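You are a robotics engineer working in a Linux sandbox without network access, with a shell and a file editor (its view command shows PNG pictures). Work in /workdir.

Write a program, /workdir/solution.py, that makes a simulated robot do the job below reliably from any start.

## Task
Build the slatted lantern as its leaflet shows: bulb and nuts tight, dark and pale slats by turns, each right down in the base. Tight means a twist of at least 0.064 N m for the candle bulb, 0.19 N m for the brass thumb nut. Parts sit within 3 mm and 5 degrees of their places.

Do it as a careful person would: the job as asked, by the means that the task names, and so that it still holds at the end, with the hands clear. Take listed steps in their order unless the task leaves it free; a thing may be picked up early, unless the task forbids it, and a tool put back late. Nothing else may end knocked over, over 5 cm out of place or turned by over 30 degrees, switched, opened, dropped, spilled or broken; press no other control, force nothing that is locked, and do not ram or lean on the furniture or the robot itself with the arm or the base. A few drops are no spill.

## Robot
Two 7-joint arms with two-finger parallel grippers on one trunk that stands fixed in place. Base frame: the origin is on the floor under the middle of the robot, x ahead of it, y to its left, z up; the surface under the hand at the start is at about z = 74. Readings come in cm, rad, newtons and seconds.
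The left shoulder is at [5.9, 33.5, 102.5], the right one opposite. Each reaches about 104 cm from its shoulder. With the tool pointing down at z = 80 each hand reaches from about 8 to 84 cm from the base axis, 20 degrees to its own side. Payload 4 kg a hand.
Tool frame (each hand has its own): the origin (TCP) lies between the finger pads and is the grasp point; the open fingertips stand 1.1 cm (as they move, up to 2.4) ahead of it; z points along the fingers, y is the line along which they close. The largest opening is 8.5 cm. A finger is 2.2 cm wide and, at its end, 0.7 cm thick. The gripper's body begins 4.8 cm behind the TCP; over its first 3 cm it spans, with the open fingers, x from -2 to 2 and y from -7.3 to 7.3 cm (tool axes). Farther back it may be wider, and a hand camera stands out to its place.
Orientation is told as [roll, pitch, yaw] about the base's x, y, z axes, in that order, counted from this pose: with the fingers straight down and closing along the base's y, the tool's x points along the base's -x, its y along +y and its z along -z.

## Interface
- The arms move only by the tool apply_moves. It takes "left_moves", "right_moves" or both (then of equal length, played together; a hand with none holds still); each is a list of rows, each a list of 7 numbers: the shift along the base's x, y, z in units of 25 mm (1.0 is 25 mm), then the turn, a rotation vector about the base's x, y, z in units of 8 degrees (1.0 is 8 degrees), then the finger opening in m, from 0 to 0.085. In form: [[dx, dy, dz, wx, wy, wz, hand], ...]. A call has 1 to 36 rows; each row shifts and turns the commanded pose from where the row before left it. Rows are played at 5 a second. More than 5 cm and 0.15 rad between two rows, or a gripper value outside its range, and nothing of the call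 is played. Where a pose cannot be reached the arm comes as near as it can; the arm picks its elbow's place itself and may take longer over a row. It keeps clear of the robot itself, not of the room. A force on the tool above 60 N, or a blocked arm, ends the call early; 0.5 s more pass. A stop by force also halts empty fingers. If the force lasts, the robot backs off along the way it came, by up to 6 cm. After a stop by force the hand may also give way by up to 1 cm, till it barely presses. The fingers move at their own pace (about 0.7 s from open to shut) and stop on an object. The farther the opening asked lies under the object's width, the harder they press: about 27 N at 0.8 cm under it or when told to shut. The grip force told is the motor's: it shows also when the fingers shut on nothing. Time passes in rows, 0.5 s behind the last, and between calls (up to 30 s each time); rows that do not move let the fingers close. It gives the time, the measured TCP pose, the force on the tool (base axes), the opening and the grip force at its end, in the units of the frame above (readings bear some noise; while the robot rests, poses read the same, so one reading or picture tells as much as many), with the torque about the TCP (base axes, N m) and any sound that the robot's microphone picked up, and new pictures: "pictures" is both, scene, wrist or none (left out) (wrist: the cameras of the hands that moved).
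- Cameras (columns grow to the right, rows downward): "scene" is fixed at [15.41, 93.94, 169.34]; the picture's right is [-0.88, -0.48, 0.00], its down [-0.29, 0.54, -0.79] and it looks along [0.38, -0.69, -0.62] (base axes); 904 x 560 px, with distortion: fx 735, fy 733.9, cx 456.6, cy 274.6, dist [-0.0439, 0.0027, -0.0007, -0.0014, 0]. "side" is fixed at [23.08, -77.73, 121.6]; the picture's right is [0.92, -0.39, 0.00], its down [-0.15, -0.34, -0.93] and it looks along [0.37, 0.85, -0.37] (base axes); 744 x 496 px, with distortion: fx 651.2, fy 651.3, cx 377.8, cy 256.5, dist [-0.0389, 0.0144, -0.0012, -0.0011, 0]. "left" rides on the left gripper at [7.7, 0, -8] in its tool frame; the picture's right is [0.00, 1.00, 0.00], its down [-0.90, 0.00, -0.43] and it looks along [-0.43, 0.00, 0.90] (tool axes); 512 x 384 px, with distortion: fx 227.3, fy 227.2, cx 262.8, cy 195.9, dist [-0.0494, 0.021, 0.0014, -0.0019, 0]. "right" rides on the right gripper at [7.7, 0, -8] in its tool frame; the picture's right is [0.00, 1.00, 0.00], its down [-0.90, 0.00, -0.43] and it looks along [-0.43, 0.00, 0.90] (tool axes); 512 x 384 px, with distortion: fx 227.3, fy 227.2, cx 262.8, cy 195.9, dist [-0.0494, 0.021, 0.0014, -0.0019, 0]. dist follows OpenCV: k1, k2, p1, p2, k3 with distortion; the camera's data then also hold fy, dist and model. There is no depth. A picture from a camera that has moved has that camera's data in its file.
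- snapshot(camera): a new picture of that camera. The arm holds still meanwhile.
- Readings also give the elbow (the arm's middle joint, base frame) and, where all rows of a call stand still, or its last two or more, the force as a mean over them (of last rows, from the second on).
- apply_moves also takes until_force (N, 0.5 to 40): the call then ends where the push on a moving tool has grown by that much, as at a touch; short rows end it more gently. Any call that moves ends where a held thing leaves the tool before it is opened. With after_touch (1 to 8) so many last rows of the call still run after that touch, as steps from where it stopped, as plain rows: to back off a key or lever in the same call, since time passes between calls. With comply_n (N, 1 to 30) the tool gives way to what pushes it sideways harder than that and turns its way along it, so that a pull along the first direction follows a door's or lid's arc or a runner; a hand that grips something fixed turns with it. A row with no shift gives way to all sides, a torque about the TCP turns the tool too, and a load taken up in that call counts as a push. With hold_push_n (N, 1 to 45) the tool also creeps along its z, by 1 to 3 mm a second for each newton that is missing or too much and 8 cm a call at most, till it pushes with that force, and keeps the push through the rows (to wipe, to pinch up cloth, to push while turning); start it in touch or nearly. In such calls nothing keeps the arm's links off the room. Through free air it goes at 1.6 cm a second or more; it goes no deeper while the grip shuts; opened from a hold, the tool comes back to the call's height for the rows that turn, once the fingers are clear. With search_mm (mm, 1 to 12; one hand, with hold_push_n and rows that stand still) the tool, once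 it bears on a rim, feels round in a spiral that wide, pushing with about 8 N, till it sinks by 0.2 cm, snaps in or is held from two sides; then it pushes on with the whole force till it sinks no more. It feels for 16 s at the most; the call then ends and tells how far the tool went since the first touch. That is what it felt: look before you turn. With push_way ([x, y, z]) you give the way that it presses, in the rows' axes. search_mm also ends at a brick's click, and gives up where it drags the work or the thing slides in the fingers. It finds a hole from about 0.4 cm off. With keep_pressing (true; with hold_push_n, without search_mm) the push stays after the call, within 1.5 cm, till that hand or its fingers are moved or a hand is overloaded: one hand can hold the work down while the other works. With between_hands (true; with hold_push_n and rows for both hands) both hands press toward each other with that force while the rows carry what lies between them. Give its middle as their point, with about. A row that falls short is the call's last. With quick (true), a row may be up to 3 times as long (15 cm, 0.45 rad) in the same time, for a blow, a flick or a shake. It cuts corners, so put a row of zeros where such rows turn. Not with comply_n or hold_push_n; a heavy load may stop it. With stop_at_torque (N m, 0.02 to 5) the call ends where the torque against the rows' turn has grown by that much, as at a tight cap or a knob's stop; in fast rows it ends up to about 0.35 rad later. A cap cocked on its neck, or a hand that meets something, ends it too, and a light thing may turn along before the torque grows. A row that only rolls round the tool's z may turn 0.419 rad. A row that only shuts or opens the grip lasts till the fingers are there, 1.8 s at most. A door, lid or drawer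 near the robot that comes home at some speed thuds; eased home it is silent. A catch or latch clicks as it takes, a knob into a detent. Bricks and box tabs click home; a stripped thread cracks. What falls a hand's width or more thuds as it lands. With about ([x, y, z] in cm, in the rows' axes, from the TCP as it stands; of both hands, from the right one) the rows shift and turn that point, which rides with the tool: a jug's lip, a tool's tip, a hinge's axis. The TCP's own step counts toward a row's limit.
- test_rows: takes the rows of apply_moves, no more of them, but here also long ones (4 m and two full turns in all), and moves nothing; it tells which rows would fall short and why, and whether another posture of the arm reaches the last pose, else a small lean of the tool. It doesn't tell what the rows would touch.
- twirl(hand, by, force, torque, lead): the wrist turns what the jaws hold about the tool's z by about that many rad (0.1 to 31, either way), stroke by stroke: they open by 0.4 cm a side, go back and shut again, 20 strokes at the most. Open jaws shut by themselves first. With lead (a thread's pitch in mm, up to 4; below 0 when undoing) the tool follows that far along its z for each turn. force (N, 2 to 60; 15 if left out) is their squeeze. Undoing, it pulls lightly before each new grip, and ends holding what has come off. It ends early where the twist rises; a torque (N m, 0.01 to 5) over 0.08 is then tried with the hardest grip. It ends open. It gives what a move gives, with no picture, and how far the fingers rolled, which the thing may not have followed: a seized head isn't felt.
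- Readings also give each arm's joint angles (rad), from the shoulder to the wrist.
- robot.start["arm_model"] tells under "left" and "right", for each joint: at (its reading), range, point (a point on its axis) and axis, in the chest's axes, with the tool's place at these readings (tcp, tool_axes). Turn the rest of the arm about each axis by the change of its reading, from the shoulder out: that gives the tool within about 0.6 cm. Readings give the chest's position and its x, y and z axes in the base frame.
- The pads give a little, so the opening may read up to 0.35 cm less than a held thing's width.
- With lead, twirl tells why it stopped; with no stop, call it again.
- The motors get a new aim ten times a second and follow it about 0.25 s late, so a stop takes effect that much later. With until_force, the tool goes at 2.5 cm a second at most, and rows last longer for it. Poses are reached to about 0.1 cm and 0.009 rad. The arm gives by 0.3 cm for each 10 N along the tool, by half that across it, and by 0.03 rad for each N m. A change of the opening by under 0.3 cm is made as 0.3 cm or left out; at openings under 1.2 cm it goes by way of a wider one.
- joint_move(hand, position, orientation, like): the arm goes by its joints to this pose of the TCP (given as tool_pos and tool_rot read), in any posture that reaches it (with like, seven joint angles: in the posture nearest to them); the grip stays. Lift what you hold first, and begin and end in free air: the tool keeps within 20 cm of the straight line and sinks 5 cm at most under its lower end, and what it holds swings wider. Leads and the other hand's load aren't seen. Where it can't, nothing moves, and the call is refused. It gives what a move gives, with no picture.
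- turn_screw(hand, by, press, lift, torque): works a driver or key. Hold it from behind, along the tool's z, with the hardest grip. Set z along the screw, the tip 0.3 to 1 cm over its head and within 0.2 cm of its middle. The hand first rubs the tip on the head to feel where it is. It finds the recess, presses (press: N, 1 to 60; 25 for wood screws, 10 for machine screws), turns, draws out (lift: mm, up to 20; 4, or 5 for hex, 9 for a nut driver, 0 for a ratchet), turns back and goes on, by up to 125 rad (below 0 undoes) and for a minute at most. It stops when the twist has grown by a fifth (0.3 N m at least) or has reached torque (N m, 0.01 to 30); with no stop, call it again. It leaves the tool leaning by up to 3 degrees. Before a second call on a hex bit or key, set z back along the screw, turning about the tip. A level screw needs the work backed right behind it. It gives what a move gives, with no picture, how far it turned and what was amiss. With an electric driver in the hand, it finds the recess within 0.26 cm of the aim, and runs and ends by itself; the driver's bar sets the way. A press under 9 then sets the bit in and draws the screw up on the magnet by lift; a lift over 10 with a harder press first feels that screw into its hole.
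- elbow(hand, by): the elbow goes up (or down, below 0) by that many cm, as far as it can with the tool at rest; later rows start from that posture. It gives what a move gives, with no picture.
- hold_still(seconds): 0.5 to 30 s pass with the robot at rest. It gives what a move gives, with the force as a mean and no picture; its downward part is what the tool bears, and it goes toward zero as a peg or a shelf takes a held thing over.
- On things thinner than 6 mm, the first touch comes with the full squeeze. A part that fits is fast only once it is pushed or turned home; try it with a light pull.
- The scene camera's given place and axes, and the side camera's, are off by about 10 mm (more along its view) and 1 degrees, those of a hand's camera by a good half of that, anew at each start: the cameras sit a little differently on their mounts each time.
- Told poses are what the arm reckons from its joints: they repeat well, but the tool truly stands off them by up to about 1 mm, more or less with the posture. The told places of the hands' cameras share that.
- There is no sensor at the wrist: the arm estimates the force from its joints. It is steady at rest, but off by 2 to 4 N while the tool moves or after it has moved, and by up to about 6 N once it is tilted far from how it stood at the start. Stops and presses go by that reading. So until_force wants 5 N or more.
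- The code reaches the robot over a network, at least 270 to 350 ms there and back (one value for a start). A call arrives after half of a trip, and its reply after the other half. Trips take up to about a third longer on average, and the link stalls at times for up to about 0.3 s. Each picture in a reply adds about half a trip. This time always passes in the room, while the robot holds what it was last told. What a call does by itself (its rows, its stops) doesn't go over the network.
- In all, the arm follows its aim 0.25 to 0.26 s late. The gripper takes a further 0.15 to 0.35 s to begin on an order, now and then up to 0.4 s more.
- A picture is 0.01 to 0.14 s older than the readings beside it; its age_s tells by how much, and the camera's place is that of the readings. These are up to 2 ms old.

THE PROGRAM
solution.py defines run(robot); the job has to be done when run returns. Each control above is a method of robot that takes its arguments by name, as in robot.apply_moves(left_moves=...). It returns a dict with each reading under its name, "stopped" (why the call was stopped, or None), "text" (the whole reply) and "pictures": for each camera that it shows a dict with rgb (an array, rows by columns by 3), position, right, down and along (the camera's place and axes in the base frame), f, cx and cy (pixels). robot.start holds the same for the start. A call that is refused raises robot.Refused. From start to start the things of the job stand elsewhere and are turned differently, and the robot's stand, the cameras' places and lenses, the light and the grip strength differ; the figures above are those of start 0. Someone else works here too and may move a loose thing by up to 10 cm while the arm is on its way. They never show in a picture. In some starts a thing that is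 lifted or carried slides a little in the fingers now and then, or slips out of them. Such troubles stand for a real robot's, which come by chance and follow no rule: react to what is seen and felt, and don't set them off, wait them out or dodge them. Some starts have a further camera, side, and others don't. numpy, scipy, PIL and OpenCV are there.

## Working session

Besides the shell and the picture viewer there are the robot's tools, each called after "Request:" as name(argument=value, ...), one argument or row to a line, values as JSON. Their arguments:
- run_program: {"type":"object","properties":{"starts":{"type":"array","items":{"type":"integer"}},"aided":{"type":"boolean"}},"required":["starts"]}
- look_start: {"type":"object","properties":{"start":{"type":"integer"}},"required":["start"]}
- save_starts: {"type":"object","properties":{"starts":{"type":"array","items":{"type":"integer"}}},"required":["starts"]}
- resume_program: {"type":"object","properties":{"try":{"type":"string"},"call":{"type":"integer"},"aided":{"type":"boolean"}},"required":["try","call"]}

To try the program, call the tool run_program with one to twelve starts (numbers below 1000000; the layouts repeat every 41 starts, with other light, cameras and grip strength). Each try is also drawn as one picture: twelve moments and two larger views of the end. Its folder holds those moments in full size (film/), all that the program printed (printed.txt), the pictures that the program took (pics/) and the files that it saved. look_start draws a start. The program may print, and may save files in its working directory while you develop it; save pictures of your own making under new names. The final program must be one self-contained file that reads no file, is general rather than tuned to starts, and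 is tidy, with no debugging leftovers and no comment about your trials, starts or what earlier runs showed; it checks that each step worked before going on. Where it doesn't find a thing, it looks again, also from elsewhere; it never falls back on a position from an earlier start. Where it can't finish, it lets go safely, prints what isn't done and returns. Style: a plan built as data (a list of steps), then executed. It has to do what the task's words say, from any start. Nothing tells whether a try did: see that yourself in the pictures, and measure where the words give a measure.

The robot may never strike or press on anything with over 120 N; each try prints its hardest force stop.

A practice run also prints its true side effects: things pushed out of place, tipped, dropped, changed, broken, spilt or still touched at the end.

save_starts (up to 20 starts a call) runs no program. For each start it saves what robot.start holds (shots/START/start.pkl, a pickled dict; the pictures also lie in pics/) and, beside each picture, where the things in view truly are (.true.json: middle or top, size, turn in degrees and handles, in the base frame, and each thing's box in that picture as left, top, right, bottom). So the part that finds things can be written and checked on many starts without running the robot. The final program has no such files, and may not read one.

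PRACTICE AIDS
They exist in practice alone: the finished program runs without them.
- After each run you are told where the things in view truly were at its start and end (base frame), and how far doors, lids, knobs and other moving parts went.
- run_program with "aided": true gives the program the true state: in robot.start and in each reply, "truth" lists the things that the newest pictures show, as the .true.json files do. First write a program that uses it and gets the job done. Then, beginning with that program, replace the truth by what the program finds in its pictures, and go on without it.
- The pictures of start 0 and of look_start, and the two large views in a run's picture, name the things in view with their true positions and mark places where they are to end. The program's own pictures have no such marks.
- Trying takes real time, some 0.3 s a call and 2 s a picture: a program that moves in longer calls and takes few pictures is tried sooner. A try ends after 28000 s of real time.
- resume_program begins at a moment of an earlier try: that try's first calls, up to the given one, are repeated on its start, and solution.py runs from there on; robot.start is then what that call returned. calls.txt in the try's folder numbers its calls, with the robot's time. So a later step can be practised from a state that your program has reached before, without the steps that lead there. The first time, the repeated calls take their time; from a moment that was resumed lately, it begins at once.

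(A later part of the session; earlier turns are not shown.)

```bash
cd /workdir/dev; ls; wc -l src/*.py; ls /workdir /workdir/* | head -100
```

```text
ba.py
cache
cam.py
d4_left.npy
d4_right.npy
dbg.py
e1.py
e2.py
e3.py
e4.py
e5.py
e6.py
e7.py
e8.py
e9.py
ed1.py
ed2.py
ed3.py
exp_common.py
inject.py
lg
lib0.py
lines.py
mk.sh
mont.py
mv.sh
o1.txt
o2.txt
off.py
rs.py
sk.py
sq.py
src
src_016
src_020
src_021
src_021a
src_021b
src_022
src_022pre
src_023
st.py
stub.py
sub.py
t1.py
t10.py
t11.py
t12.py
t13.py
t14.py
t15.py
t16.py
t17.py
t18.py
t19.py
t2.py
t20.py
t21.py
t22.py
t23.py
t24.py
t25.py
t26.py
t27.py
t28.py
t29.py
t3.py
t30.py
t31.py
t32.py
t33.py
t34.py
t35.py
t36.py
t37.py
t4.py
t40.py
t41.py
t42.py
t43.py
t44.py
t45.py
t5.py
t50.py
t51.py
t52.py
t53.py
t54.py
t55.py
t56.py
t57.py
t58.py
t59.py
t6.py
t60.py
t61.py
t62.py
t7.py
t8.py
t9.py
top.py
truthbench.py
vt.py
x_a.py
x_b.py
x_data.py
x_stop.py
   228 src/a_geom.py
   232 src/b_arm.py
   172 src/c_kit.py
   360 src/d_plan.py
   291 src/e_view.py
   379 src/f_find.py
   159 src/g_cell.py
   453 src/h_steps.py
    88 src/i_run.py
  2362 total
/workdir/solution.py

/workdir:
dev
pics
runs
shots
solution.py
start0
v

/workdir/dev:
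ba.py
cache
cam.py
d4_left.npy
d4_right.npy
dbg.py
e1.py
e2.py
e3.py
e4.py
e5.py
e6.py
e7.py
e8.py
e9.py
ed1.py
ed2.py
ed3.py
exp_common.py
inject.py
lg
lib0.py
lines.py
mk.sh
mont.py
mv.sh
o1.txt
o2.txt
off.py
rs.py
sk.py
sq.py
src
src_016
src_020
src_021
src_021a
src_021b
src_022
src_022pre
src_023
st.py
stub.py
sub.py
t1.py
t10.py
t11.py
t12.py
t13.py
t14.py
t15.py
t16.py
t17.py
t18.py
t19.py
t2.py
t20.py
t21.py
t22.py
t23.py
t24.py
t25.py
t26.py
t27.py
t28.py
t29.py
t3.py
t30.py
t31.py
t32.py
t33.py
t34.py
t35.py
t36.py
t37.py
t4.py
t40.py
t41.py
t42.py
t43.py
t44.py
t45.py
t5.py
t50.py
t51.py
t52.py
t53.py
t54.py
```

```bash
cd /workdir/dev; cat src/h_steps.py
```

```text
# ----------------------------------------------------------------------------------------------
# Taking, placing and tightening
# ----------------------------------------------------------------------------------------------

SQUEEZE = 0.9                               # how far under a part's width the fingers are sent
NUT_TWIST, BULB_TWIST = 0.23, 0.1           # N m; a margin above what counts as tight
NUT_PITCH, NUT_SQUEEZE = 0.08, 26.0         # with this squeeze the pads slip on a nut before its thread is harmed
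THREAD_PULL = 6.0                           # N; a nut that hangs back harder than this is on its thread
ASIDES = 0.12 * np.array([0 * X, 0 * X, Y, -Y, X, -X, 2 * Y, -2 * Y])      # where a part that catches is tried, in turn
RIMS = dict.fromkeys(SLATS, (1.5, 15.5))    # at these heights above its seat a slat enters a slot
BULB_TRAVEL, NUT_TRAVEL = 0.9, 0.46         # from the thread's start to tight


@dataclass
class Seat:
    """Where a kind of part is to rest."""
    kind: Kind
    place: np.ndarray                       # in the lantern's frame
    gate: float                             # the height above it at which the part is lined up
    home: float = 0.9                       # the height above it from which the part settles by itself
    search: float = 0.0                     # how widely a part that has caught may feel for its way, in mm
    guide: Kind = None                      # what it goes into, where that has some play

    def goal(self, bench):
        place = bench.lantern @ self.place
        guide = min(bench.all(self.guide), key=lambda part: length(part.middle() - place[:3, 3]), default=None)
        if guide is None:
            return place
        mouth = np.array([*place[:2, 3], guide.middle()[2]])
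        shift = (carry(guide.place @ inverse(guide.seat), mouth) - mouth) * (1, 1, 0)
        if guide.kind is FRAME:
            return turned(place, np.cross(Z, shift) / FRAME_TOP, carry(place, 1.5 * Z))
        return shifted(place, shift)

    def occupant(self, bench):
        foot = self.goal(bench)[:3, 3]
        return next((part for part in bench.all(self.kind) if length(part.place[:3, 3] - foot) < 1.2 and tilt(part.place) < 15 * DEG), None)


def come_down(arm, path, level):
    """Follows a column from the hand's height down to a level."""
    arm.go([p for p in path[::-1] if level - 0.01 < p[2, 3] < arm.tool[2, 3] + 0.5])


def reach_in(arm, tool, name):
    """The last few centimetres of an open hand's way, ready to stop at a touch."""
    if arm.nudge(tool, 1.0, until_force=12):
        raise Trouble(f"the {arm.side} hand met something at the {name}")
    if np.abs(arm.tool[:3, 3] - tool[:3, 3]).max() > 0.1:
        arm.nudge(tool)


def close_in(cell, arm, held, tool, opening):
    """Brings the open hand down round a loose part, and keeps an eye on the part on the way."""
    part, rise = held.part, rise_needed(tool, cell.bench.ceiling())
    near = tool[2, 3] + rise_needed(tool, carry(part.place, part.kind.skin())[:, 2].max() + 0.8)
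    arm.grip = opening
    cell.travel(arm, column(arm, tool, 2.0, rise))
    for _ in range(2 if arm.tool[2, 3] > near + 6 else 1):
        cell.sight_resting(arm, part)
        tool = twin(part.kind, part.place, tool @ held.offset) @ inverse(held.offset)
        come_down(arm, column(arm, tool, 2.0, rise), near)
    reach_in(arm, tool, part.kind.name)


def take_hold(arm, held):
    """Shuts the fingers on a part."""
    part = held.part
    arm.set_grip(held.width - SQUEEZE)
    if not arm.grips_something(held.width):
        raise Trouble(f"the {arm.side} hand did not get hold of the {part.kind.name}")
    offset = inverse(arm.tool) @ twin(part.kind, part.place, arm.tool @ held.offset)
    arm.held = replace(held, offset=pose((offset[0, 3], held.offset[1, 3], offset[2, 3]), held.offset[:3, :3]))


def let_go(arm):
    if arm.held or arm.squeeze > 3:
        arm.set_grip(arm.opening + RELEASE_PLAY)
    arm.held = None


def is_on_thread(arm):
    """Tells by a short lift whether the hand holds a nut that has caught its thread; such a nut is set back."""
    if arm.held.part.kind is not NUT:
        return False
    start = arm.aim = arm.tool.copy()
    arm.follow([shifted(start, 0.8 * Z)], rest=2)
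    caught = arm.force[2] < -THREAD_PULL
    if caught:
        arm.follow(line(arm.aim, start, 0.3))
    return caught


def pick(cell, transfer):
    arm, part = transfer.arm, transfer.held.part
    close_in(cell, arm, transfer.held, transfer.pick, transfer.opening)
    take_hold(arm, transfer.held)
    if cell.bench.surrounds(part) and is_on_thread(arm):
        let_go(arm)
        part.seat = part.place
        raise Trouble("the nut is on its thread already")
    cell.lift(arm, draw_out(cell.bench, part))


def hand_over(cell, choice, interim):
    """Passes the held part to the other hand, which takes it with one of some grips; tells whether there was a way."""
    giver = cell.carrier()
    taker, part = cell.other(giver), giver.held.part
    for _ in range(3):
        meeting = best_handover(giver, taker, cell.bench, choice)
        if meeting is None:
            return False
        given, taken, held = meeting
        cell.travel(giver, [given])
        if cell.sight_held(giver, both=False) < 0.7:
            break
    taker.grip, leaving = held.width + RELEASE_PLAY, taker
    cell.move(taker, taken @ pose(-APPROACH * Z))
    try:
        for distance in 4.0, 2.5:
            cell.sight_held(giver)
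            taken = twin(part.kind, part.place, taken @ held.offset) @ inverse(held.offset)
            taker.go([taken @ pose(-distance * Z)])
        reach_in(taker, taken, part.kind.name)
        take_hold(taker, replace(held, interim=interim))
        leaving = giver
    finally:
        let_go(leaving)
        leaving.go([leaving.tool @ pose(-APPROACH * Z)])
    cell.park(giver)
    return True


def regrip(cell, seat):
    """Gets the held part a step nearer to a grip with which it can go into its seat."""
    part, taker = cell.carrier().held.part, cell.other(cell.carrier())
    final = placing_grips(taker, cell.bench, part, seat.goal(cell.bench), seat.gate)
    if part.kind is NUT or not (hand_over(cell, final, False) or hand_over(cell, grips(part.kind, (90, -90, 180)), True)):
        put_away(cell)
        raise Trouble(f"the {part.kind.name} could not be put in its place as it was held")


def steer(arm, goal):
    """Brings the held part's foot over a pose, and its axes onto it, by the arm's readings."""
    kind = arm.held.part.kind
    least = max(0.35 * DEG, 0.06 / np.ptp(kind.skin(), axis=0).max())
    for count in range(5):
        place = arm.load()
        swing = turn_vector(twin(kind, goal, place)[:3, :3] @ place[:3, :3].T)
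        swing *= (np.abs(swing) > least) & (count < 2)
        if not swing.any() and (np.abs(goal[:3, 3] - place[:3, 3]) < (0.06, 0.06, 0.2)).all():
            return
        why = arm.nudge(pose(goal[:3, 3], turn(swing) @ place[:3, :3]) @ inverse(arm.held.offset))
        if why:
            raise Trouble(f"the {arm.side} arm stopped: {why}")


def lower(arm, goal, force):
    """Lowers the held part toward a pose till it bears, gently at first and wherever it may catch."""
    way, rims = goal[:3, 2] if tilt(goal) < 3 * DEG else Z, RIMS.get(arm.held.part.kind, ())
    height, steps = arm.load()[2, 3] - goal[2, 3], [0.0]
    while steps[-1] < height + 0.3:
        pace = 0.1 if any(-0.6 < height - steps[-1] - rim < 0.6 for rim in rims) else 0.25 if steps[-1] < 1.2 else 0.55
        steps.append(min(steps[-1] + pace, height + 0.3))
    arm.follow([shifted(arm.aim, -step * way) for step in steps], until_force=force)
    if not arm.grips_something(arm.held.width):
        raise Trouble(f"the {arm.held.part.kind.name} slipped out of the {arm.side} hand")


def above(goal, height):
    return shifted(goal, height * (goal[:3, 2] if tilt(goal) < 3 * DEG else Z))


def bring_over(cell, seat):
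    """Carries the held part to the gate above its seat, and tells in which hand."""
    bench = cell.bench
    for _ in range(7):
        arm = cell.carrier()
        held = arm.held
        tool = None if held.interim else best_column(arm, bench, held, seat.goal(bench), seat.gate, held.width + RELEASE_PLAY, leeway=0.13)[1]
        if tool is None:
            regrip(cell, seat)
            continue
        held.offset = inverse(tool) @ twin(seat.kind, tool @ held.offset, seat.goal(bench))
        path = column(arm, tool, seat.gate, rise_needed(tool, bench.ceiling(), held))
        cell.travel(arm, path)
        if cell.sight_held(arm, both=False) < 0.6:
            low = [p for p in path if p[2, 3] - tool[2, 3] < seat.gate + 0.01]
            cell.watch(arm, low, held)
            come_down(arm, path, low[-1][2, 3])
            return arm
    raise Trouble(f"the {seat.kind.name} does not sit still in the hand")


def line_up(cell, arm, seat, aside):
    """Steers the held part by sight to the gate above its seat, or a little aside from that."""
    for _ in range(3):
        cell.sight_held(arm)
        goal = above(seat.goal(cell.bench), seat.gate) @ pose(aside)
        miss = length(goal[:2, 3] - arm.load()[:2, 3])
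        steer(arm, goal)
        if miss < 0.3:
            break


def sink(cell, arm, seat, bound):
    """Lowers the lined-up part and tells whether it got home. Where it catches under a height, it feels for its way."""
    for force in 8, 11, 11, 11:
        lower(arm, seat.goal(cell.bench), force)
        cell.sight_held(arm)
        *miss, short = (arm.load() - seat.goal(cell.bench))[:3, 3]
        if short < seat.home:
            return length((*miss, 2 * min(short, 0))) < 0.8
        if not seat.search or short > bound or tilt(arm.load()) > 4 * DEG:
            break
        arm.follow([], rest=2, hold_push_n=10, search_mm=seat.search, push_way=[0, 0, -1])
        arm.aim, bound = arm.tool.copy(), short - 0.4
    return False


def insert(cell, arm, seat):
    """Lines the held part up and lowers it till it is home; where it catches, it is lifted and tried again."""
    for trial, aside in enumerate(ASIDES):
        line_up(cell, arm, seat, aside)
        if sink(cell, arm, seat, math.inf if trial else seat.gate - 0.8) or is_on_thread(arm):
            return
        height = (arm.load() - seat.goal(cell.bench))[2, 3]
        arm.go(line(arm.tool, shifted(arm.tool, max(seat.gate - height, 0.3) * Z)))
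    raise Trouble(f"the {seat.kind.name} does not go into its place")


def withdraw(cell, arm):
    let_go(arm)
    cell.lift(arm)


def settled(part, goal):
    """Tells whether a part rests at a pose, and if so takes it as fitted there."""
    goal = twin(part.kind, goal, part.place)
    near = length(part.middle() - carry(goal, part.kind.height / 2 * Z)) < 0.28 and gap_between(goal, part.place)[1] < 4.5 * DEG
    part.seat = goal if near else None
    return near


def confirm(cell, part, goal, felt=False):
    """Looks whether a part rests at a pose. Of one that was felt tight on its thread only the height is in doubt."""
    part.place, part.seat = twin(part.kind, goal, part.place), None
    body = cell.sight(part, cell.arms, (0.15, 0.15, 0.3, 0.02, 0.02, 0.02), None, grid(0, 0, 2.0, 0.1))
    if felt:
        part.place = shifted(goal, body.is_there() * (part.place - goal)[2, 3] * Z)
    if not ((felt or body.is_there()) and settled(part, goal)):
        raise Trouble(f"the {part.kind.name} is not seen in its place")


def free_spots(bench, part):
    """The roomiest spots on the mat on each side of the base, and those along its near edge."""
    spots = grid(9, 26, 0, 1.0) + (*bench.lantern[:2, 3], bench.floor + 1) - 4 * X
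    room = openness(bench, spots, part) - 0.1 * spots[:, 0]
    zones = [(side * (spots[:, 1] - bench.lantern[1, 3]) > 0) & (spots[:, 0] < spots[:, 0].min() + depth)
             for side, depth in product((-1, 1), (math.inf, 0.5))]
    best = {np.argmax(np.where(zone, room, -np.inf)) for zone in zones}
    return [spots[k] * (1, 1, 0) for k in sorted(best, key=lambda k: -room[k])]


def stopovers(bench, part, makeshifts=()):
    """Seats at which a part may be set down to be taken anew: the upright ones first, and last some makeshift poses."""
    kind, spots = part.kind, free_spots(bench, part)
    if kind is BULB:
        places = [(holder.place @ pose(0.3 * Z), HOLDER) for holder in bench.all(HOLDER)]
    elif kind in SLATS:
        places = [(rack.place @ slot, RACK) for rack in bench.all(RACK) for slot in RACK_SLOTS]
    else:
        places = []
    for place in [next(resting_poses(kind, bench.floor, [lean])) for lean in kind.rests] + list(makeshifts):
        yaws = (0,) if abs(place[2, 2]) > 0.999 else range(0, 360, 45)
        places += [(pose(spot, turn(yaw * DEG * Z)) @ place, None) for spot, yaw in product(spots, yaws)]
    others = [other for other in bench.parts if other is not part]
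    return [Seat(kind, inverse(bench.lantern) @ place, 4.0 if guide else 1.5, guide=guide)
            for place, guide in places if not collides(Part(kind, place), others)]


def set_down(cell, seat):
    arm = bring_over(cell, seat)
    insert(cell, arm, seat)
    withdraw(cell, arm)


def put_away(cell, _=None):
    """Sets down what a hand holds; failing all else, just as it sits in the fingers."""
    arm, bench = cell.carrier(), cell.bench
    if arm:
        held, upright_tool = arm.held, pose(axes=DOWN)
        held.interim = False
        as_held = shifted(upright_tool, (bench.floor + 0.6 - lowest(upright_tool, held)) * Z) @ held.offset
        for stop in stopovers(bench, held.part, [as_held]):
            if best_column(arm, bench, held, stop.goal(bench), stop.gate, held.width + RELEASE_PLAY)[1] is not None:
                return set_down(cell, stop)
        raise Trouble(f"there is no place to set the {held.part.kind.name} down")


def fetch(cell, seat):
    """Takes up a loose part for a seat; one that has gone astray comes first."""
    bench, goal = cell.bench, seat.goal(cell.bench)
    for _ in range(6):
        parts = bench.loose(seat.kind)
        if not parts:
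            raise Trouble(f"no {seat.kind.name} is in sight")
        astray = [part for part in parts if bench.surrounds(part) or tilt(part.place) > 10 * DEG and part.kind is not NUT]
        for group in [[part] for part in astray] + [parts] * (len(parts) > len(astray)):
            transfer = best_transfer(cell.arms, bench, group, goal, seat.gate, grips(seat.kind))
            if transfer is None and seat.kind is not NUT:
                handicaps = {arm: 0 if placing_grips(cell.other(arm), bench, group[0], goal, seat.gate) else 1 for arm in cell.arms}
                transfer = best_pick(handicaps, bench, group[0])
            if transfer:
                return pick(cell, transfer)
        if not (seat.kind is NUT and restage(cell, parts[0])):
            shove(cell, parts[0])
    raise Trouble(f"no {seat.kind.name} can be taken to its place")


def restage(cell, part):
    """Sets a part down upright, or else as it can best be righted from; tells whether there was a way."""
    bench, choice, stops = cell.bench, makeshift_grips(part.kind), stopovers(cell.bench, part)
    costs = np.array([[cost + best_column(arm, bench, Hold(part, inverse(grip), width), stop.goal(bench), stop.gate, width + RELEASE_PLAY)[0]
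                       for arm, (cost, grip, width) in product(cell.arms, choice)] for stop in stops])
    onward = np.array([0.0 if tilt(stop.place) < 10 * DEG else math.inf for stop in stops])
    for _ in range(3):
        onward = np.minimum(onward, (costs + (costs + onward[:, None]).min(0)).min(1) + 10)
    for stop in [stops[k] for k in np.argsort(onward + costs.min(1)) if onward[k] < math.inf]:
        transfer = best_transfer(cell.arms, bench, [part], stop.goal(bench), stop.gate, choice)
        if transfer:
            pick(cell, transfer)
            set_down(cell, stop)
            return True
    return False


def shove(cell, part):
    """Pushes a part that no grip gets at into the open, and looks where it came to lie."""
    poke = best_shove(cell.arms, cell.bench, part)
    if poke is None:
        raise Trouble(f"the {part.kind.name} cannot be taken as it lies")
    arm, arm.grip, path = poke
    way_down = column(arm, path[0], 1.0, rise_needed(path[0], cell.bench.ceiling()))
    cell.travel(arm, path[::6] + way_down)
    come_down(arm, way_down, cell.bench.floor + 7)
    reach_in(arm, path[0], part.kind.name)
    arm.follow(path[1:], until_force=9)
    arm.go([shifted(arm.tool, -0.5 * unit((path[-1] - path[0])[:3, 3]))])
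    cell.lift(arm, 1.0)
    cell.survey()


def mount(cell, seat):
    """Puts a part into its seat. The bulb stays in the hand, to be screwed in."""
    if not cell.carrier():
        part = seat.occupant(cell.bench)
        if part and (part.seat is not None or settled(part, seat.goal(cell.bench))):
            return
        fetch(cell, seat)
    arm = bring_over(cell, seat)
    part = arm.held.part
    insert(cell, arm, seat)
    if seat.kind is not BULB:
        withdraw(cell, arm)
        confirm(cell, part, seat.goal(cell.bench))


def screw_bulb(cell, seat):
    bench, hold = cell.bench, BULB.holds[0]
    arm, bulb = cell.carrier(), bench.all(BULB)[0]
    held = Hold(bulb, inverse(grip_pose(BULB, hold, 0)), hold[2])
    if arm is None or angle_between(arm.tool[:3, 2], -Z) > 3 * DEG or length(arm.tool[:2, 3] - bench.lantern[:2, 3]) > 0.25:
        if arm:
            withdraw(cell, arm)
        options = [(*best_column(arm, bench, held, seat.goal(bench), 2.0, hold[2] + 1.8), arm) for arm in cell.arms]
        _, tool, arm = min(options, key=lambda option: option[0])
        if tool is None:
            raise Trouble("the bulb is out of reach")
        close_in(cell, arm, held, tool, hold[2] + 1.8)
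    arm.held, firm = None, False
    for _ in range(5):
        arm.read(cell.robot.twirl(hand=arm.side, by=24, force=15, torque=BULB_TWIST, lead=2.8))
        firm = "torque asked for" in arm.reply["text"] and arm.reply["fingers rolled"] < 1.0
        if firm:
            break
    arm.aim, arm.grip = arm.tool.copy(), arm.opening
    withdraw(cell, arm)
    confirm(cell, bulb, above(seat.goal(bench), -BULB_TRAVEL), firm)
    if not firm:
        raise Trouble("the bulb does not get tight")


def screw_nut(cell, seat):
    """Runs a nut down stroke by stroke till the pads ride over its corners, and then measures its twist."""
    bench, width = cell.bench, NUT.holds[0][2]
    nut, goal = seat.occupant(bench), above(seat.goal(bench), -NUT_TRAVEL)
    if nut is None:
        mount(cell, seat)
        nut = seat.occupant(bench)
    seen, nut.place = nut.place, above(goal, 0.2)
    arm, stroke = best_stroke(cell.arms, bench, nut)
    nut.place = seen
    if arm is None:
        raise Trouble("the nut is out of reach")
    arm.grip = width + RELEASE_PLAY
    path = column(arm, stroke[0], 2.0, rise_needed(stroke[0], bench.ceiling()))
    cell.travel(arm, path + stroke[::2] + path[-1:])
    come_down(arm, path, stroke[0][2, 3] + 2.0)
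    reach_in(arm, stroke[0], NUT.name)
    stroke = [shifted(p, arm.aim[:3, 3] - stroke[0][:3, 3] - NUT_PITCH * k / 24 * Z) for k, p in enumerate(stroke)]
    span, bite = (len(stroke) - 1) / 24, SQUEEZE
    free_turns = (seen[2, 3] - goal[2, 3] - 0.15) / NUT_PITCH

    def turn_back():
        at = np.argmin([gap_between(p, arm.tool)[1] for p in stroke])
        arm.grip = width + RELEASE_PLAY
        arm.follow([arm.aim] + stroke[at::-1], quick=True)

    for turns in np.arange(span, 13, span):
        arm.grip, widths = width - bite, []
        for leg in [stroke] if turns < free_turns else [stroke[:-2], stroke[-2:-1], stroke[-1:]]:
            why = arm.follow(leg, quick=True)
            widths.append(arm.opening)
            if why:
                break
        if not arm.grips_something(width):
            raise Trouble("the nut is not between the fingers")
        bite = np.clip(bite * math.sqrt(NUT_SQUEEZE / max(arm.squeeze, 1)), 0.5, 1.3)
        turn_back()
        if why or np.ptp(widths) > 0.06:
            if is_tight(arm, nut, stroke, width - bite):
                withdraw(cell, arm)
                return confirm(cell, nut, goal, felt=True)
            turn_back()
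    raise Trouble("the nut does not get tight")


def is_tight(arm, nut, stroke, grip):
    """Turns a nut on in small steps and lets go after each; the drop in the felt twist is what the nut bore."""
    def twist():
        return (arm.torque + np.cross((arm.tool[:3, 3] - nut.middle()) / 100, arm.force))[2]

    for tool in [p for a, b in zip(stroke[:3], stroke[1:]) for p in line(a, b, 1, 8 * DEG)]:
        arm.grip = grip
        arm.follow([arm.aim, tool])
        borne = twist()
        arm.set_grip(NUT.holds[0][2] + RELEASE_PLAY)
        if borne - twist() > NUT_TWIST:
            return True
    return False
```

```bash
cd /workdir/dev; cat src/i_run.py src/g_cell.py
```

```text
# ----------------------------------------------------------------------------------------------
# The plan, in the leaflet's order, and its execution
# ----------------------------------------------------------------------------------------------

ATTEMPTS = 8


@dataclass
class Step:
    title: str
    action: callable
    seat: Seat = None


def find_parts(cell, _):
    if cell.bench is None:
        cell.survey()
    missing = [kind.name for kind, count in KIT.items() if len(cell.bench.all(kind)) < count]
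    if missing and cell.surveys < 2:
        raise Trouble(f"not found: {', '.join(missing)}")


def clear_hands(cell, _):
    for arm in cell.arms:
        cell.park(arm)


def make_plan():
    corners = {"far left": (1, 1), "far right": (1, -1), "near left": (-1, 1), "near right": (-1, -1)}
    sides = {"far": QUARTERS[0], "left": QUARTERS[1], "right": QUARTERS[3], "near": QUARTERS[2]}
    socket = Seat(BULB, pose(2.0 * Z), gate=1.6, home=0.35, search=4)
    sleeves = {name: Seat(SLEEVE, pose((*PITCH * np.array(way), 0)), gate=ROD_TIP + 0.5, home=0.7, search=4)
               for name, way in corners.items()}
    nuts = {name: Seat(NUT, pose((*PITCH * np.array(way), FRAME_TOP + NUT_TRAVEL)), gate=0.85, home=0.18, search=3)
            for name, way in corners.items()}
    plan = [Step("find the parts", find_parts),
            Step("collar over the socket", mount, Seat(COLLAR, pose(), gate=3.6, home=0.35, search=4)),
            Step("bulb into the socket", mount, socket),
            Step("screw the bulb tight", screw_bulb, socket),
            Step("shade into the collar", mount, Seat(SHADE, pose(0.25 * Z), gate=10.2, home=0.35, search=4, guide=COLLAR))]
    plan += [Step(f"sleeve onto the {name} rod", mount, seat) for name, seat in sleeves.items()]
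    plan += [Step("frame onto the rods", mount, Seat(FRAME, pose(FRAME_FOOT * Z), gate=2.4, home=0.35, search=4))]
    for name, seat in nuts.items():
        plan += [Step(f"nut onto the {name} rod", mount, seat), Step(f"screw the {name} nut tight", screw_nut, seat)]
    plan += [Step(f"{kind.name} into the {name} side", mount,
                  Seat(kind, pose(axes=axes) @ pose((PITCH, y, -1.5), QUARTERS[1]), gate=16.1, guide=FRAME))
             for kind, y in ((DARK_SLAT, -1.9), (PALE_SLAT, 1.9)) for name, axes in sides.items()]
    return plan + [Step("hands clear", clear_hands)]


def recover(cell, seat):
    """Gets the hands into free air after a step went wrong, and takes stock anew."""
    for arm in cell.arms if cell.bench else ():
        if arm.held and arm.grips_something(arm.held.width):
            cell.lift(arm)
        else:
            withdraw(cell, arm)
    if cell.carrier():
        cell.park(cell.other(cell.carrier()))
    else:
        cell.survey([Part(seat.kind, seat.goal(cell.bench))] if seat else ())


def carry_out(cell, step):
    """Tries a step a few times; tells whether it worked."""
    for attempt in range(ATTEMPTS):
        try:
            if attempt:
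                recover(cell, step.seat)
            step.action(cell, step.seat)
            return True
        except (Trouble, cell.robot.Refused) as trouble:
            print(f"{step.title}: {trouble}")
    return False


def run(robot):
    cell, plan = Cell(robot), make_plan()
    for number, step in enumerate(plan):
        if not carry_out(cell, step):
            if cell.bench:
                carry_out(cell, Step("let go", put_away))
                carry_out(cell, plan[-1])
            print("Not done:", "; ".join(left.title for left in plan[number:]))
            return
    print("The lantern is built.")


# ----------------------------------------------------------------------------------------------
# The robot at its bench: getting about with two arms, and looking
# ----------------------------------------------------------------------------------------------

# The left hand's outlooks over the table: position, yaw, and lean ahead and outward in degrees.
OUTLOOKS = [((56, 44, 109), 0, (0, -20)), ((66, 30, 107), 75, (15, -12)), ((63, 38, 108), 150, (20, 0)),
            ((63, 15, 108), 180, (25, 0)), ((66, 6, 107), 100, (20, -25)), ((60, 2, 108), 30, (12, -10)),
            ((56, 24, 109), -25, (-8, 0))]
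OUTLOOK_SHIFTS = [(0, 0, 0), (-5, 4, -1), (-3, -5, 1)]
VIEW_SLACK = (0.12, 0.12, 0.12, 0.004, 0.004, 0.004)
SEATED_SLACK = (0.08, 0.08, 0.03, 0.002, 0.002, 0.008)
RESTING_SLACK = (0.15, 0.15, 0.03, 0.01, 0.01, 0.01)
HELD_SLACK = (0.1, 0.1, 0.12, 0.02, 0.05, 0.02)
SLIDES, SWINGS = grid(1.2, 0, 1.5, 0.1), grid(0, 20 * DEG, 0, 2.5 * DEG)


class Cell:
    """Both arms, and what they know about the bench."""

    def __init__(self, robot):
        self.robot, self.bench, self.surveys = robot, None, 0
        self.arms = Arm(robot, "left"), Arm(robot, "right")
        self.dim_spots = []                     # where a close look did not show a part

    def other(self, arm):
        return self.arms[arm is self.arms[0]]

    def carrier(self):
        return next((arm for arm in self.arms if arm.held), None)

    # Getting about

    def way(self, arm, goal):
        return route(arm, goal, self.bench, self.other(arm))

    def move(self, arm, goal):
        path = self.way(arm, goal)
        if path is None:
            raise Trouble(f"there is no free way for the {arm.side} hand")
        arm.go(path)

    def park(self, arm):
        goal = pose((45, arm.sign * 44, 103), facing(arm.sign * 30 * DEG, 0))
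        if length(goal[:3, 3] - arm.tool[:3, 3]) > 1:
            self.move(arm, goal)

    def travel(self, arm, poses):
        """Takes a hand to the last of some poses; the other arm makes way for all of them."""
        other = self.other(arm)
        apart = arm.sign * (poses[-1] - other.tool)[1, 3] > -8 and room_between(arm, poses[::3] + poses[-1:], other, other.tool) > 2
        path = apart and self.way(arm, poses[-1])
        if path:
            arm.go(path)
        else:
            self.park(other)
            self.move(arm, poses[-1])

    def watch(self, worker, tools, held):
        """Sends the idle hand's camera to where it sees the work."""
        arm = self.other(worker)
        arm.grip = WIDEST
        lookout = best_lookout(arm, self.bench, worker, tools, held)
        if lookout is not None and lookout is not arm.tool:
            arm.go(self.way(arm, lookout), exact=False)

    def lift(self, arm, straight=2.0):
        """Raises a hand, with what it holds, to where the way is free."""
        arm.go(column(arm, arm.tool, straight, rise_needed(arm.tool, self.bench.ceiling(), arm.held))[1:], exact=False)

    def move_both(self, paths):
        rows = [arm.rows(path) for arm, path in zip(self.arms, paths)]
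        count = max(map(len, rows))
        rows = [own + arm.rows([], count - len(own)) for arm, own in zip(self.arms, rows)]
        for first in range(0, count, 36):
            reply = self.robot.apply_moves(left_moves=rows[0][first:first + 36], right_moves=rows[1][first:first + 36])
            for arm in self.arms:
                arm.read(reply)
                arm.aim = arm.tool.copy()
            if reply["stopped"]:
                raise Trouble(f"the arms stopped: {reply['stopped']}")

    # Looking

    def look(self, arm):
        picture = self.robot.snapshot(camera=arm.side)["pictures"][arm.side]
        view = View(picture, arm.lens_error, arm.solids()[:FINGER_SOLIDS] + self.other(arm).solids())
        view.white = arm.white
        return view

    def survey(self, hints=()):
        """Sweeps both empty hands' cameras over the table and finds the loose parts; hints are parts that may be there."""
        shift, rigs = OUTLOOK_SHIFTS[self.surveys % len(OUTLOOK_SHIFTS)], ([], [])
        self.surveys += 1
        for arm in self.arms:
            arm.unwind()
        for outlooks in zip(OUTLOOKS, OUTLOOKS[::-1]):
            goals = []
            for arm, (position, yaw, (ahead, outward)) in zip(self.arms, outlooks):
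                axes = turn(DEG * np.cross((ahead, arm.sign * outward, 0), Z)) @ facing(arm.sign * yaw * DEG, 0)
                goals.append(arm.within_reach(pose(np.multiply(position, (1, arm.sign, 1)) + shift, axes)))
                arm.grip = WIDEST
            if self.bench and not rigs[0]:
                for arm, goal in zip(self.arms, goals):
                    self.travel(arm, [goal])
            else:
                self.move_both([arm.sweep(arm.tool, goal) or [] for arm, goal in zip(self.arms, goals)])
            for arm, rig in zip(self.arms, rigs):
                rig.append(self.look(arm))
        if self.bench is None:
            self.learn_cameras(rigs)
        take_stock(self.bench, rigs[0] + rigs[1], hints)

    def learn_cameras(self, rigs):
        for arm, rig in zip(self.arms, rigs):
            error = calibrate(rig)
            for view in rig:
                view.place = view.told @ error
            arm.white = mat_colour(rig, Bench.floor)
            for view in rig:
                view.white = arm.white
        self.bench = map_bench(rigs)
        for arm, rig in zip(self.arms, rigs):
            arm.lens_error = inverse(rig[0].told) @ rig[0].place

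    def sight(self, part, arms, slack, pivot, shifts, swings=((0, 0, 0),)):
        """Measures where a part is against the things that stand firm, and tells how well it was seen."""
        bench, views = self.bench, [self.look(arm) for arm in arms]
        body = refit(Body(part.kind, part.place, views, bench.things(part), slack, pivot), shifts, swings)
        marks = [mark for mark in bench.fixtures + bench.fitted(COLLAR, SLEEVE, FRAME) if mark is not part and len(views) > 1
                 and (mark.kind is not RACK or length(mark.middle() - part.middle()) < 20)]
        part.place = body.place
        bodies = [Body(mark.kind, mark.seat, views, bench.things(mark), FIXED if mark.kind is BASE else SEATED_SLACK) for mark in marks]
        if bodies:
            fit([body, *bodies], [([view], VIEW_SLACK) for view in views])
        for thing, fitted in zip([part, *marks], [body, *bodies]):
            thing.place = fitted.place
        return body

    def sight_resting(self, arm, part):
        """Measures where a loose part lies. One that does not show has gone, unless a new survey has found it there again."""
        thought, spot = part.place, part.middle()
        body = self.sight(part, [arm], RESTING_SLACK, None, grid(1.5, 1.5, 0, 0.15), grid(0, 0, 18 * DEG * (tilt(thought) > 0.5), 6 * DEG))
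        if body.seen > 0.3 and not body.is_there():
            part.place = thought
            if all(length(spot - other) > 0.6 for other in self.dim_spots):
                self.dim_spots.append(spot)
                raise Trouble(f"the {part.kind.name} is not where it was")

    def sight_held(self, arm, both=True):
        """Measures how a part sits in the hand, and tells how far its foot was from where it was thought."""
        part = arm.held.part
        thought = part.place = arm.load()
        self.sight(part, self.arms if both else [arm], HELD_SLACK, arm.tool, SLIDES, SWINGS * (2.5 if arm.held.interim and not both else 1))
        if part.kind in SLATS:                  # the pads keep a slat from spinning
            part.place = pose(part.place[:3, 3], turn_between(thought[:3, 2], part.place[:3, 2]) @ thought[:3, :3])
        arm.held.offset = inverse(arm.tool) @ part.place
        return length(part.place[:3, 3] - thought[:3, 3])
```

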